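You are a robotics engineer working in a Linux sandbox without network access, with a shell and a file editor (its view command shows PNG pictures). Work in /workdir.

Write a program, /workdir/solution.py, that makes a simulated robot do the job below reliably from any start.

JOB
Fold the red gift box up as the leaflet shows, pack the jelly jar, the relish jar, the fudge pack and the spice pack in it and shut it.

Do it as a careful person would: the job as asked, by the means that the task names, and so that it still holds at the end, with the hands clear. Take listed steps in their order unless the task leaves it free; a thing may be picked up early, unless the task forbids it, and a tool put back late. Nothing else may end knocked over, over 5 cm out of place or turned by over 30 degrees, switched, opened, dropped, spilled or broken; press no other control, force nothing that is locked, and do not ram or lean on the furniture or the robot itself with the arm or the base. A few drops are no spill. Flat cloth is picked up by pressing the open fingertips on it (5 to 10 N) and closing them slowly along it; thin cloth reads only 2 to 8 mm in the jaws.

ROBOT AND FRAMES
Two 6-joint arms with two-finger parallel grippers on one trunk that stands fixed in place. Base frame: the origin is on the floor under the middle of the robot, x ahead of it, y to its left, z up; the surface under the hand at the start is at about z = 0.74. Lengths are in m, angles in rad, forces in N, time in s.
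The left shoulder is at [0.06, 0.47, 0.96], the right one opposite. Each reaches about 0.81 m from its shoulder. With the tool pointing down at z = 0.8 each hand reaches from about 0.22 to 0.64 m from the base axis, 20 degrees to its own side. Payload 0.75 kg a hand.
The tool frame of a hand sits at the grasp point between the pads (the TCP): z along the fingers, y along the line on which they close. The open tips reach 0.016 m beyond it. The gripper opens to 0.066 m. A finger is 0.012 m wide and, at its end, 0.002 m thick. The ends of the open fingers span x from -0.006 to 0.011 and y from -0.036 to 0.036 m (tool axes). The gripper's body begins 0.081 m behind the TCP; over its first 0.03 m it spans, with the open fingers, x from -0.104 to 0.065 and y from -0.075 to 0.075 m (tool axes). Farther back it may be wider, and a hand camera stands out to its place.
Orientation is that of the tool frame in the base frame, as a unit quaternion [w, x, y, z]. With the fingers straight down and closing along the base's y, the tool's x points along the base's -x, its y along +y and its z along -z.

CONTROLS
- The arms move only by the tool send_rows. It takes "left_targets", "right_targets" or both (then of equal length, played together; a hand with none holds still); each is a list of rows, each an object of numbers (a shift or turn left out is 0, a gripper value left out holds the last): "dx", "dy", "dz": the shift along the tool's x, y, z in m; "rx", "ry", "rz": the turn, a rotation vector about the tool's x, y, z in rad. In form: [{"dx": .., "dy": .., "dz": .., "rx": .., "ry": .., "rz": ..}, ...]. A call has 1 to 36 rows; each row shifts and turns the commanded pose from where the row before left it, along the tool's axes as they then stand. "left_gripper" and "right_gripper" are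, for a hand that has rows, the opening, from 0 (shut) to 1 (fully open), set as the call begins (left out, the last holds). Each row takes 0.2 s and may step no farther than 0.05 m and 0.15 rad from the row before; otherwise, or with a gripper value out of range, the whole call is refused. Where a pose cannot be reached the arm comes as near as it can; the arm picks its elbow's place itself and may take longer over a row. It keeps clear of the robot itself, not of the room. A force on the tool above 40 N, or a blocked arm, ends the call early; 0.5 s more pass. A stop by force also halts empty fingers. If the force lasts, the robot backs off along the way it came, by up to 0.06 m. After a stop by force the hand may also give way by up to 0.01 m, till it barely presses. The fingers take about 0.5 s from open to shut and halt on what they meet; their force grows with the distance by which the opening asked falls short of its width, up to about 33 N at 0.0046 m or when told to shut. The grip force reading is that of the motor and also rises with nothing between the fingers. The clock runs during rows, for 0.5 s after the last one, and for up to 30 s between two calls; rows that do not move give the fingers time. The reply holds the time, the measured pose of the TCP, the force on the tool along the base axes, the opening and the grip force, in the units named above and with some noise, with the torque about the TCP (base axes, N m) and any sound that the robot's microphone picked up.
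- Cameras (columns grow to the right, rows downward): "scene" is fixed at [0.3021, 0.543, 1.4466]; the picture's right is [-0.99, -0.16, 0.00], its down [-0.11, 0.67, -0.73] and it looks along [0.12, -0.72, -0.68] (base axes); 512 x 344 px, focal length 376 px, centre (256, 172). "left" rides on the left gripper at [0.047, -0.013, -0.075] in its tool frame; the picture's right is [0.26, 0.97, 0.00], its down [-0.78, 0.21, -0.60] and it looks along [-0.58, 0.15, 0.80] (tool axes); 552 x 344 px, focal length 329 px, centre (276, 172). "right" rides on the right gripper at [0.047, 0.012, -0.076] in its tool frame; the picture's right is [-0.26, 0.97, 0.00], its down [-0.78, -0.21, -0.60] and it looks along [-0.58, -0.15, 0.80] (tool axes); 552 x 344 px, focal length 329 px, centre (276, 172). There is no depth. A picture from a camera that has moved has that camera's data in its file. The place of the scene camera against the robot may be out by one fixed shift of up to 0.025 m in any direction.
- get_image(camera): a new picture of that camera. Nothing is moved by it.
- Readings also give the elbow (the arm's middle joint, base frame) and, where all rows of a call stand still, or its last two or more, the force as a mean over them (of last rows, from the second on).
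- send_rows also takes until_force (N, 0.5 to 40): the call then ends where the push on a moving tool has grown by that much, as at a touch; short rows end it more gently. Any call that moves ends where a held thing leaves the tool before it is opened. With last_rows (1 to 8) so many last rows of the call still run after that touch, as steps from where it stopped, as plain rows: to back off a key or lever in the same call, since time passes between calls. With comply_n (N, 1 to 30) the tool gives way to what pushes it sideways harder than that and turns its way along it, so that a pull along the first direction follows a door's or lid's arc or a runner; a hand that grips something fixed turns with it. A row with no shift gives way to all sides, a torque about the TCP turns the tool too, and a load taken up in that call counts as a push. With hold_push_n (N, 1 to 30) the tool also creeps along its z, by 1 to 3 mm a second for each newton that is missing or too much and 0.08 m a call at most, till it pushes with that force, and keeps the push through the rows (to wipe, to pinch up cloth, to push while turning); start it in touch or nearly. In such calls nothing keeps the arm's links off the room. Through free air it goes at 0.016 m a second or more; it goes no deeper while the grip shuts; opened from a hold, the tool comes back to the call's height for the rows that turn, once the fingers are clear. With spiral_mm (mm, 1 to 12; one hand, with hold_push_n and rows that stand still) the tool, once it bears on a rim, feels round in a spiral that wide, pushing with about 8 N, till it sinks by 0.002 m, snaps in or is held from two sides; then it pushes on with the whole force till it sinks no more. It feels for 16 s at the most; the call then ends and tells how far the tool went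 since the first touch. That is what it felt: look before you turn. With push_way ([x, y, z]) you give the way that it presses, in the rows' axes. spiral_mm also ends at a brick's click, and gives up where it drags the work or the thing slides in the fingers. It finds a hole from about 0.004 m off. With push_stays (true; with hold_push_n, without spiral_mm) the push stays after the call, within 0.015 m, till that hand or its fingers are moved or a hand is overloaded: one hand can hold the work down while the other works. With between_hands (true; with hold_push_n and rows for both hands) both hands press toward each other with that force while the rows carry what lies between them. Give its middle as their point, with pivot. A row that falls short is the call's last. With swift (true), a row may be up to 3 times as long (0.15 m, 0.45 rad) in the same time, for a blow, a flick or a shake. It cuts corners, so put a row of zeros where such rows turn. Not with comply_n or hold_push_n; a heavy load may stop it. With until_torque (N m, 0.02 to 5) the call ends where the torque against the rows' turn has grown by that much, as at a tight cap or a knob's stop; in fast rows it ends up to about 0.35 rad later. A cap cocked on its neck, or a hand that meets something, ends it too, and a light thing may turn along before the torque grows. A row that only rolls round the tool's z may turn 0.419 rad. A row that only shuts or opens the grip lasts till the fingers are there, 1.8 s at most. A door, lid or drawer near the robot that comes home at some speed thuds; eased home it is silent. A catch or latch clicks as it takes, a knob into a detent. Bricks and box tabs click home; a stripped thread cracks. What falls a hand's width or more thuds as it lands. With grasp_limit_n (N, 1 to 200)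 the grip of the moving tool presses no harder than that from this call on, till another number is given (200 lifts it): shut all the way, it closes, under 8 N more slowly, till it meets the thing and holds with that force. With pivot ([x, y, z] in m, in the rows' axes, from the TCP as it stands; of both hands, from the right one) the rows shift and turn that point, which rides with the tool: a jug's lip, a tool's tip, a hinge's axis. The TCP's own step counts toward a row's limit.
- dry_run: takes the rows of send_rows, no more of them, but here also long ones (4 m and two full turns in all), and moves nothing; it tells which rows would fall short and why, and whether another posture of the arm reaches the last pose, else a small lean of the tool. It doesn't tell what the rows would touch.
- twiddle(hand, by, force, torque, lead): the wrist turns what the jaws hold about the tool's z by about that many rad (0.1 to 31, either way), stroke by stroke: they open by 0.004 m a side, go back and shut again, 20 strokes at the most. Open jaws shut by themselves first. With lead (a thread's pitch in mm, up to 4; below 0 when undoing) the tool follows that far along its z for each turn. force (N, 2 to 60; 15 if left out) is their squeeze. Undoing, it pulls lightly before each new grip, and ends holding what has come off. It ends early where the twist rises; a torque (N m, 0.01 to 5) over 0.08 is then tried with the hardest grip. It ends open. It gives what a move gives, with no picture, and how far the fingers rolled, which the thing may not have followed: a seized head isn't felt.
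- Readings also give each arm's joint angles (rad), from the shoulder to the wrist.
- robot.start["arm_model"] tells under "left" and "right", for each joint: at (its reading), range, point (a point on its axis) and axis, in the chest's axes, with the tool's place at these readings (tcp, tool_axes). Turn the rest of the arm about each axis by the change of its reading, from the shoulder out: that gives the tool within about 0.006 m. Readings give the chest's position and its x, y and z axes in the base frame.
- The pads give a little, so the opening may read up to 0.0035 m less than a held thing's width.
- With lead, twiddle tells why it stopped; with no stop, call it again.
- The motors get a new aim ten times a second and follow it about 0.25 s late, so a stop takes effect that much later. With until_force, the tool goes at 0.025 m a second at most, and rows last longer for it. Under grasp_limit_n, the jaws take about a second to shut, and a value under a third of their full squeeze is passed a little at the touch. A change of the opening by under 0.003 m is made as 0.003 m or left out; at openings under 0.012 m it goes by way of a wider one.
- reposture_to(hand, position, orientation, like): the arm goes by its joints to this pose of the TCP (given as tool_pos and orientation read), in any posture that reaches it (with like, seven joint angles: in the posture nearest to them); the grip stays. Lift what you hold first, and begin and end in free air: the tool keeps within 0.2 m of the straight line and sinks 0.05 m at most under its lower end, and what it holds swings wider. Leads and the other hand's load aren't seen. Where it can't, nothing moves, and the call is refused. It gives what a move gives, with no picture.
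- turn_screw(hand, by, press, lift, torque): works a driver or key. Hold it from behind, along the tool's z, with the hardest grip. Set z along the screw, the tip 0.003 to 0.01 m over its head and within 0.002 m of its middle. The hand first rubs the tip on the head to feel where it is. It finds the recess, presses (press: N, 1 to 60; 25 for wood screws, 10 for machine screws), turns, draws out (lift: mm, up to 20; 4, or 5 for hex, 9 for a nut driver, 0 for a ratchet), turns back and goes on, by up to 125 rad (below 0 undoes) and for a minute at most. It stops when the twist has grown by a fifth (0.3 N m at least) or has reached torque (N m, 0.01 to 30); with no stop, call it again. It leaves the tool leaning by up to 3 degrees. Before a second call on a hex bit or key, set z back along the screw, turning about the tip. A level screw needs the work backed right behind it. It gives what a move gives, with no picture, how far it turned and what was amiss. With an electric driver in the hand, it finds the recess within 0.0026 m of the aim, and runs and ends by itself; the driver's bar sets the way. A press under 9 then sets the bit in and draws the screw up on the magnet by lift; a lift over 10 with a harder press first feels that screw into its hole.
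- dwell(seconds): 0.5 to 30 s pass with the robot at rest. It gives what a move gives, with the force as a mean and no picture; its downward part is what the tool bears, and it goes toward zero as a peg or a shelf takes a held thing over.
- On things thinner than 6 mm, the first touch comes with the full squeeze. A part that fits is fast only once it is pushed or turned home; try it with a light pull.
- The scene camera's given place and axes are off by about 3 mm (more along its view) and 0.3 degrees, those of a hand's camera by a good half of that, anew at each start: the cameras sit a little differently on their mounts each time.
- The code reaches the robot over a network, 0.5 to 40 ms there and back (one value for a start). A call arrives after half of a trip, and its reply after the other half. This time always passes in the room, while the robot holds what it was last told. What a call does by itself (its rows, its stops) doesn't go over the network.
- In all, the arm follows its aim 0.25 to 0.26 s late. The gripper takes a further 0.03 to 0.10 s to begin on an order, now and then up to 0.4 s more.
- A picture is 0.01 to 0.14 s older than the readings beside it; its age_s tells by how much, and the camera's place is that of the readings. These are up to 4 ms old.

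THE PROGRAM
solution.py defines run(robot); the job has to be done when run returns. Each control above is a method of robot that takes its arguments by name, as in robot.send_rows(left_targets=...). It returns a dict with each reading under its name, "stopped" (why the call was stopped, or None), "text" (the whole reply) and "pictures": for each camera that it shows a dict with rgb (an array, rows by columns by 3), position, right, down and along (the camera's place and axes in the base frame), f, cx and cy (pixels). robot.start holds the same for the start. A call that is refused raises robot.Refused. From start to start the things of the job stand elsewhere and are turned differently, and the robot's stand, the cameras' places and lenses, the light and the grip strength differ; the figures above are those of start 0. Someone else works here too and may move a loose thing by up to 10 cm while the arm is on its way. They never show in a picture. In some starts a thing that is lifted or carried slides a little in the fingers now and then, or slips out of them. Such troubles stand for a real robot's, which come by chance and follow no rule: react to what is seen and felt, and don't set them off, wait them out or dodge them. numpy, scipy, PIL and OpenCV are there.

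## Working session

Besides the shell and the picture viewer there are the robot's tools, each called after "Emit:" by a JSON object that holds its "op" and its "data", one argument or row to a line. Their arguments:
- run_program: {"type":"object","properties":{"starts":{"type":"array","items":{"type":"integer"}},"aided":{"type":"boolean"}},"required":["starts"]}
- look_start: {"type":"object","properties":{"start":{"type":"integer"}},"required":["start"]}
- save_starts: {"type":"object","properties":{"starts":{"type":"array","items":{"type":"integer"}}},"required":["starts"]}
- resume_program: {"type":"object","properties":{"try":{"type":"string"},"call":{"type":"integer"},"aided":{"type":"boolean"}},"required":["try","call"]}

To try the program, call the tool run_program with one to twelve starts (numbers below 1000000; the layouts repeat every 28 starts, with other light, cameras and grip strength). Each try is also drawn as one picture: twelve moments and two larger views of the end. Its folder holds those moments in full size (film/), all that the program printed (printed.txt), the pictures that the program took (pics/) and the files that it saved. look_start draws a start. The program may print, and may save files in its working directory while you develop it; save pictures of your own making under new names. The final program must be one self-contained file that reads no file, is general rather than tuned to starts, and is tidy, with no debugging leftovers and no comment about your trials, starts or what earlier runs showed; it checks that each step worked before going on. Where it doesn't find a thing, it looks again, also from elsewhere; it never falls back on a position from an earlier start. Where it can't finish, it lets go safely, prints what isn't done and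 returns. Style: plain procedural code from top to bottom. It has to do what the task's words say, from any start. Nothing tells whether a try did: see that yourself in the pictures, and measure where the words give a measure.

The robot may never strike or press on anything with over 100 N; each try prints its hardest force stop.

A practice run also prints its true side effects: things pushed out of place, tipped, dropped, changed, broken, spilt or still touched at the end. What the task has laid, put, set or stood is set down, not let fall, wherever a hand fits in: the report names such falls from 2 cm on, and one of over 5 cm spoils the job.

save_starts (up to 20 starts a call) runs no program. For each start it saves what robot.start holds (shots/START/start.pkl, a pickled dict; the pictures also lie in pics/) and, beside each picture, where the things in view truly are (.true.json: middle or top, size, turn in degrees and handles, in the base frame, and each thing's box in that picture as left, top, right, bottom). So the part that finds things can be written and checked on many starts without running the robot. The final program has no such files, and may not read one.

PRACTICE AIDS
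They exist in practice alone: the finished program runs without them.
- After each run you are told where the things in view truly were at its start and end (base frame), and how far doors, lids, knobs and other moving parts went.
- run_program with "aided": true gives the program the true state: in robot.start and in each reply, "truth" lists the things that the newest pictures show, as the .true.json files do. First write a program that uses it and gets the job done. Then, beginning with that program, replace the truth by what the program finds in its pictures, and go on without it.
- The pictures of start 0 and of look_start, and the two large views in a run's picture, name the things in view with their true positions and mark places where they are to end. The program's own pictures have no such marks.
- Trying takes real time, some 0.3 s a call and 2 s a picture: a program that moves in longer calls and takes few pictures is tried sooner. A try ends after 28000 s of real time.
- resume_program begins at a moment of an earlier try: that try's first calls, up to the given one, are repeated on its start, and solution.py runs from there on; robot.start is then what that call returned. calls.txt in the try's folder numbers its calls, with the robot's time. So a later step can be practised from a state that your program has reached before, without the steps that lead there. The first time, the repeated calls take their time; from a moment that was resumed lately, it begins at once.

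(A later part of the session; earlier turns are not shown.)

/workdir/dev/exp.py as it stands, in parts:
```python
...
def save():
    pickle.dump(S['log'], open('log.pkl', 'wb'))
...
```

View /tmp/end089.png

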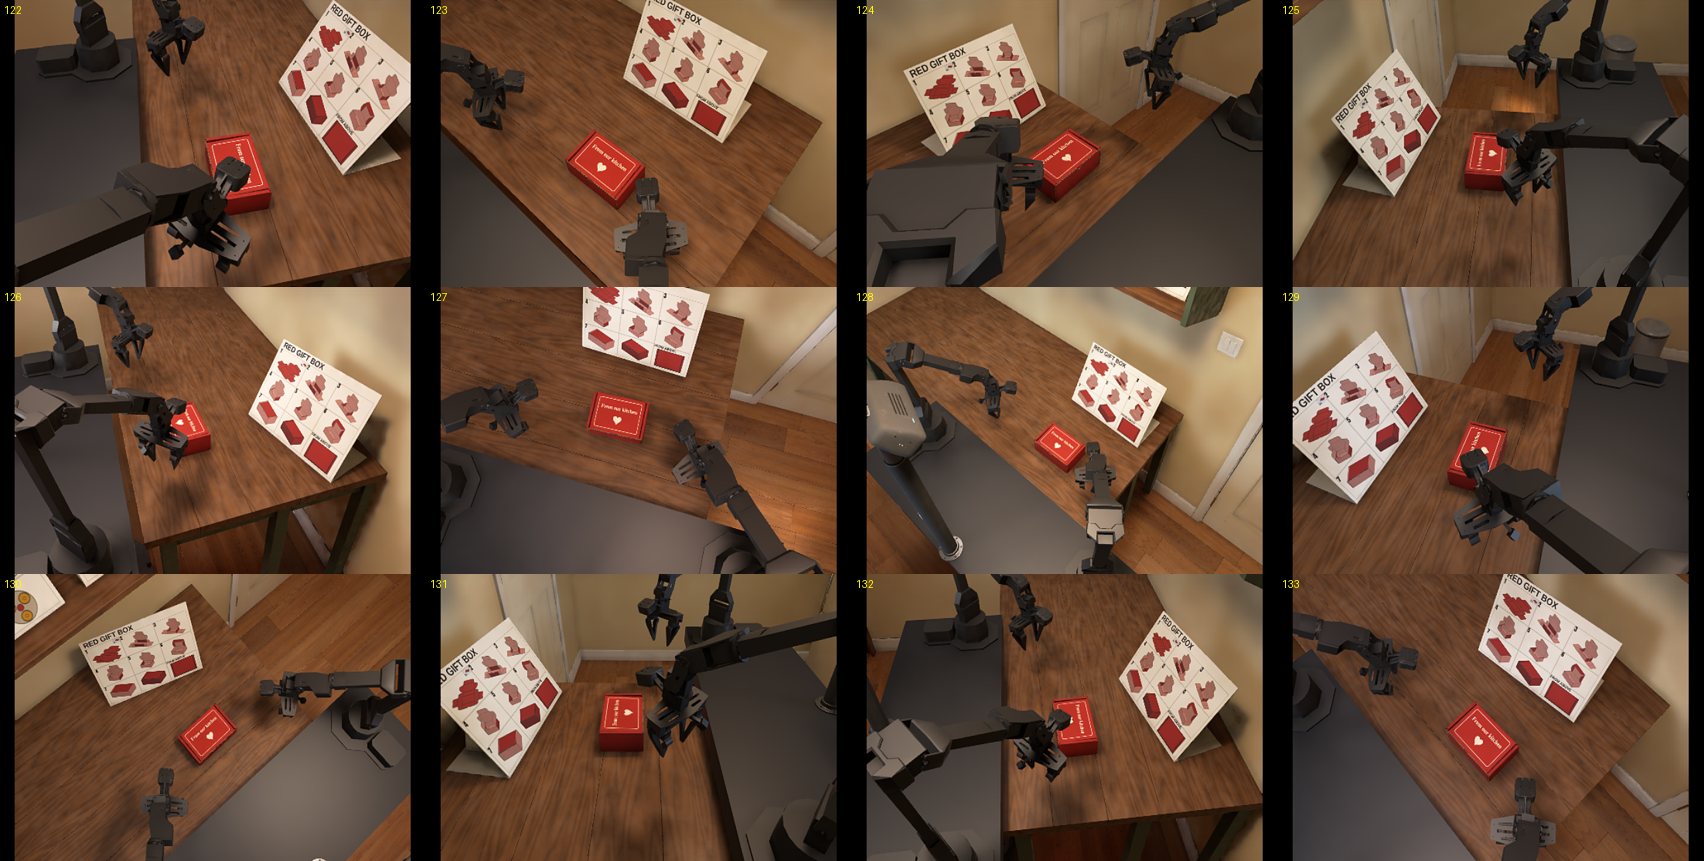

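```bash
cd /workdir && python3 - <<'E'
from PIL import Image, ImageDraw
import glob, os
# the triple of pictures (left, right, scene) taken after the last thing has been packed
trip={122:508,123:440,124:475,125:479,126:408,127:435,128:415,129:427,130:483,131:460,132:463,133:438}
for part,ss in enumerate([range(122,128),range(128,134)]):
    W,H=480,300
    M=Image.new('RGB',(W*4,H*3))
    for i,s in enumerate(ss):
        for j,(d,c) in enumerate([(0,'left'),(1,'right')]):
            im=Image.open(f'runs/089_start{s}/pics/{trip[s]+d:03d}_{c}.png').convert('RGB').resize((W,H))
            ImageDraw.Draw(im).text((4,4),f'{s} {c}',fill=(255,255,0))
            k=2*i+j
            M.paste(im,((k%4)*W,(k//4)*H))
    M.save(f'/tmp/in089_{part}.png')
E
```

```text
(no output)
```

View /tmp/in089_0.png

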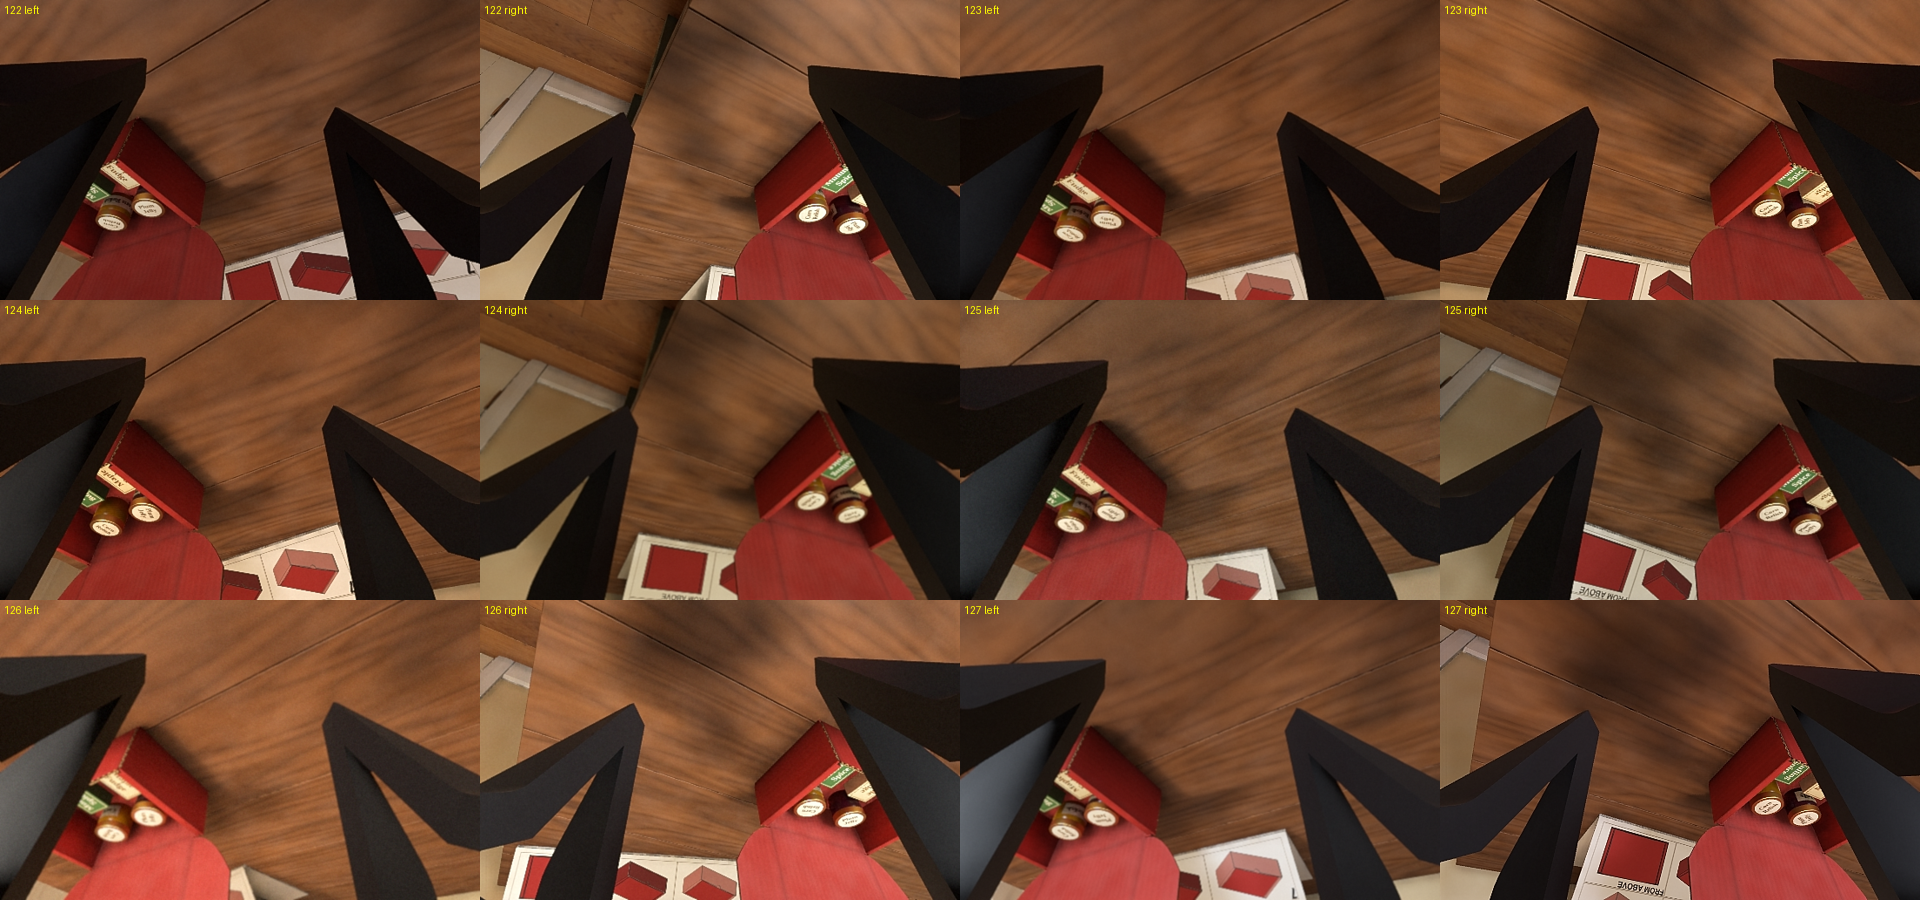

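View /tmp/in089_1.png

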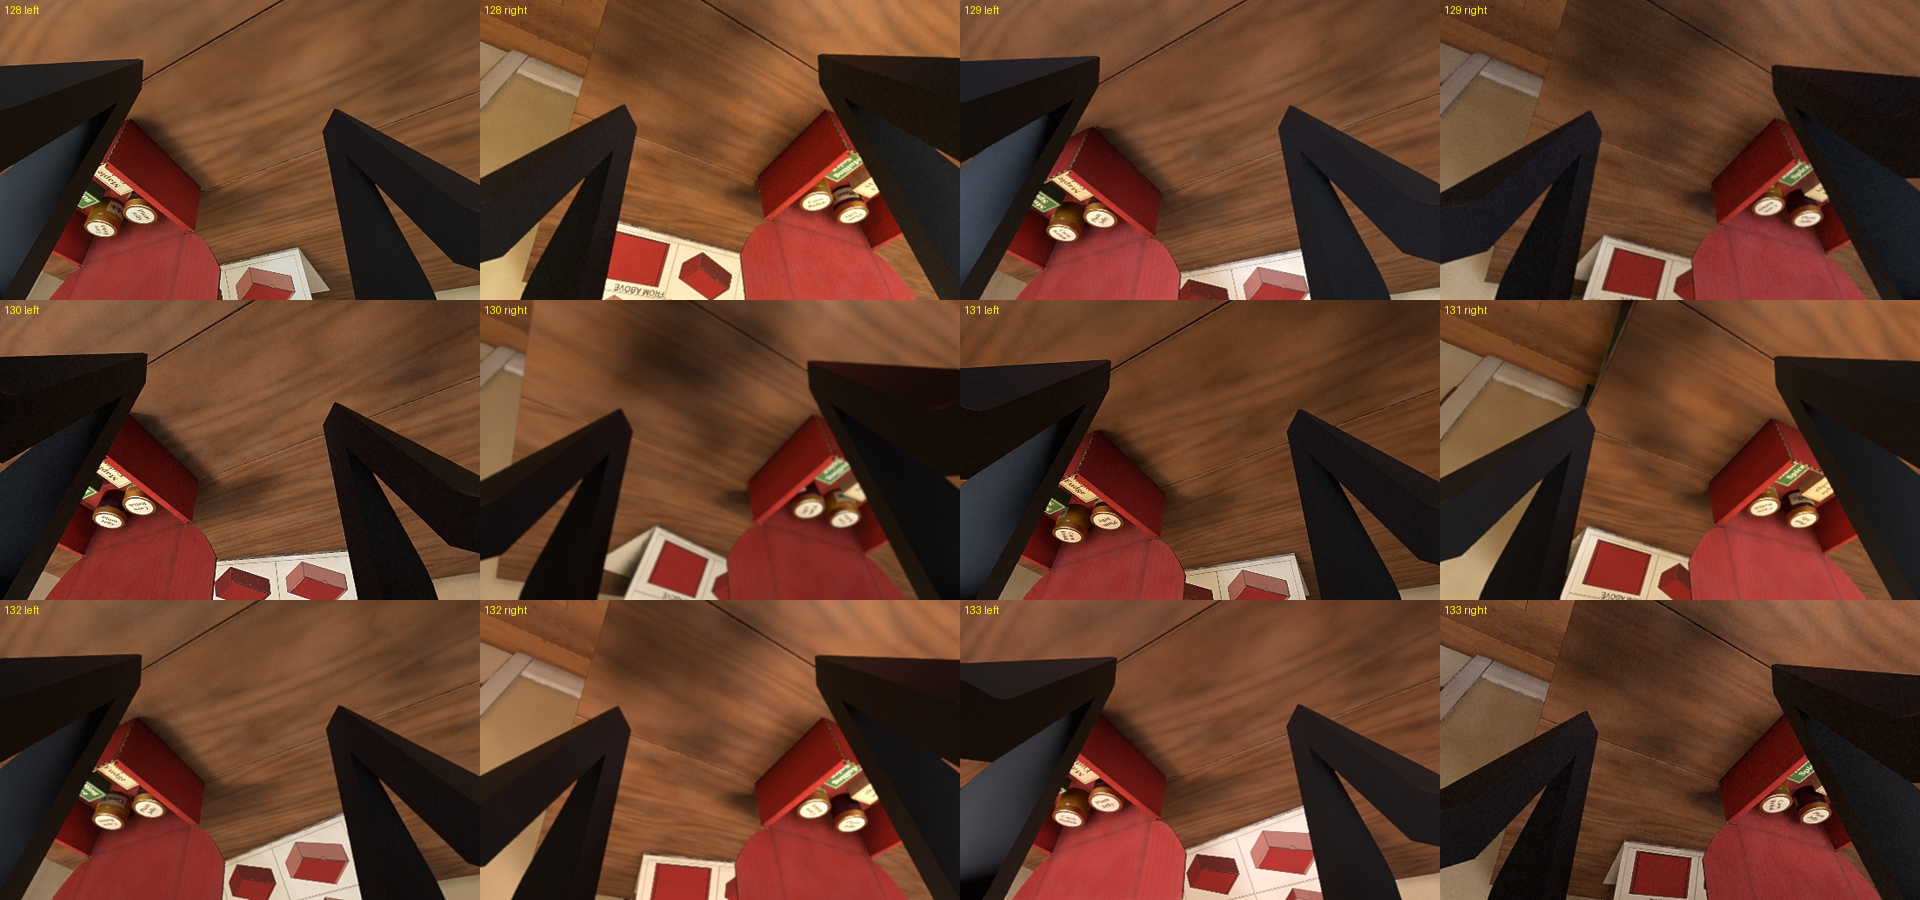

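```bash
cd /workdir && python3 -m py_compile solution.py && echo compiles; grep -nE '^(import|from) ' solution.py; echo '--- file access / leftovers:'; grep -nE 'open\(|np\.load|pickle|imread|imwrite|\.save\(|truth|DEBUG|TODO' solution.py; echo '--- comments about trials:'; grep -niE '(#|""").*(start [0-9]|trial|earlier run|run [0-9]|try [0-9])' solution.py; echo '--- prints:'; grep -n 'print(' solution.py; for s in 122 133; do cmp solution.py runs/089_start$s/solution.py && echo "same as tried ($s)"; done; echo '--- stops in calls.txt'; head -3 runs/089_start125/calls.txt; grep -ciE 'left the tool|slip|thud' runs/089_start1*/calls.txt
```

```text
compiles
6:import re
8:from collections import defaultdict
10:import cv2
11:import numpy as np
12:from scipy.fft import irfft2, rfft2
13:from scipy.spatial import cKDTree
14:from scipy.spatial.transform import Rotation
--- file access / leftovers:
--- comments about trials:
--- prints:
1758:            print(f'Stopped: {trouble}. Not done: ' + '; '.join(words for words, _ in steps[done:]) + '.')
1762:                print(f'The hands are not quite clear: {further}.')
1764:    print('The box is folded, packed and shut.')
same as tried (122)
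same as tried (133)
--- stops in calls.txt
1 1.8 s send_rows
2 1.8 s get_image
3 1.8 s get_image
runs/089_start122/calls.txt:0
runs/089_start123/calls.txt:0
runs/089_start124/calls.txt:0
runs/089_start125/calls.txt:0
runs/089_start126/calls.txt:0
runs/089_start127/calls.txt:0
runs/089_start128/calls.txt:0
runs/089_start129/calls.txt:0
runs/089_start130/calls.txt:0
runs/089_start131/calls.txt:0
runs/089_start132/calls.txt:0
runs/089_start133/calls.txt:0
```

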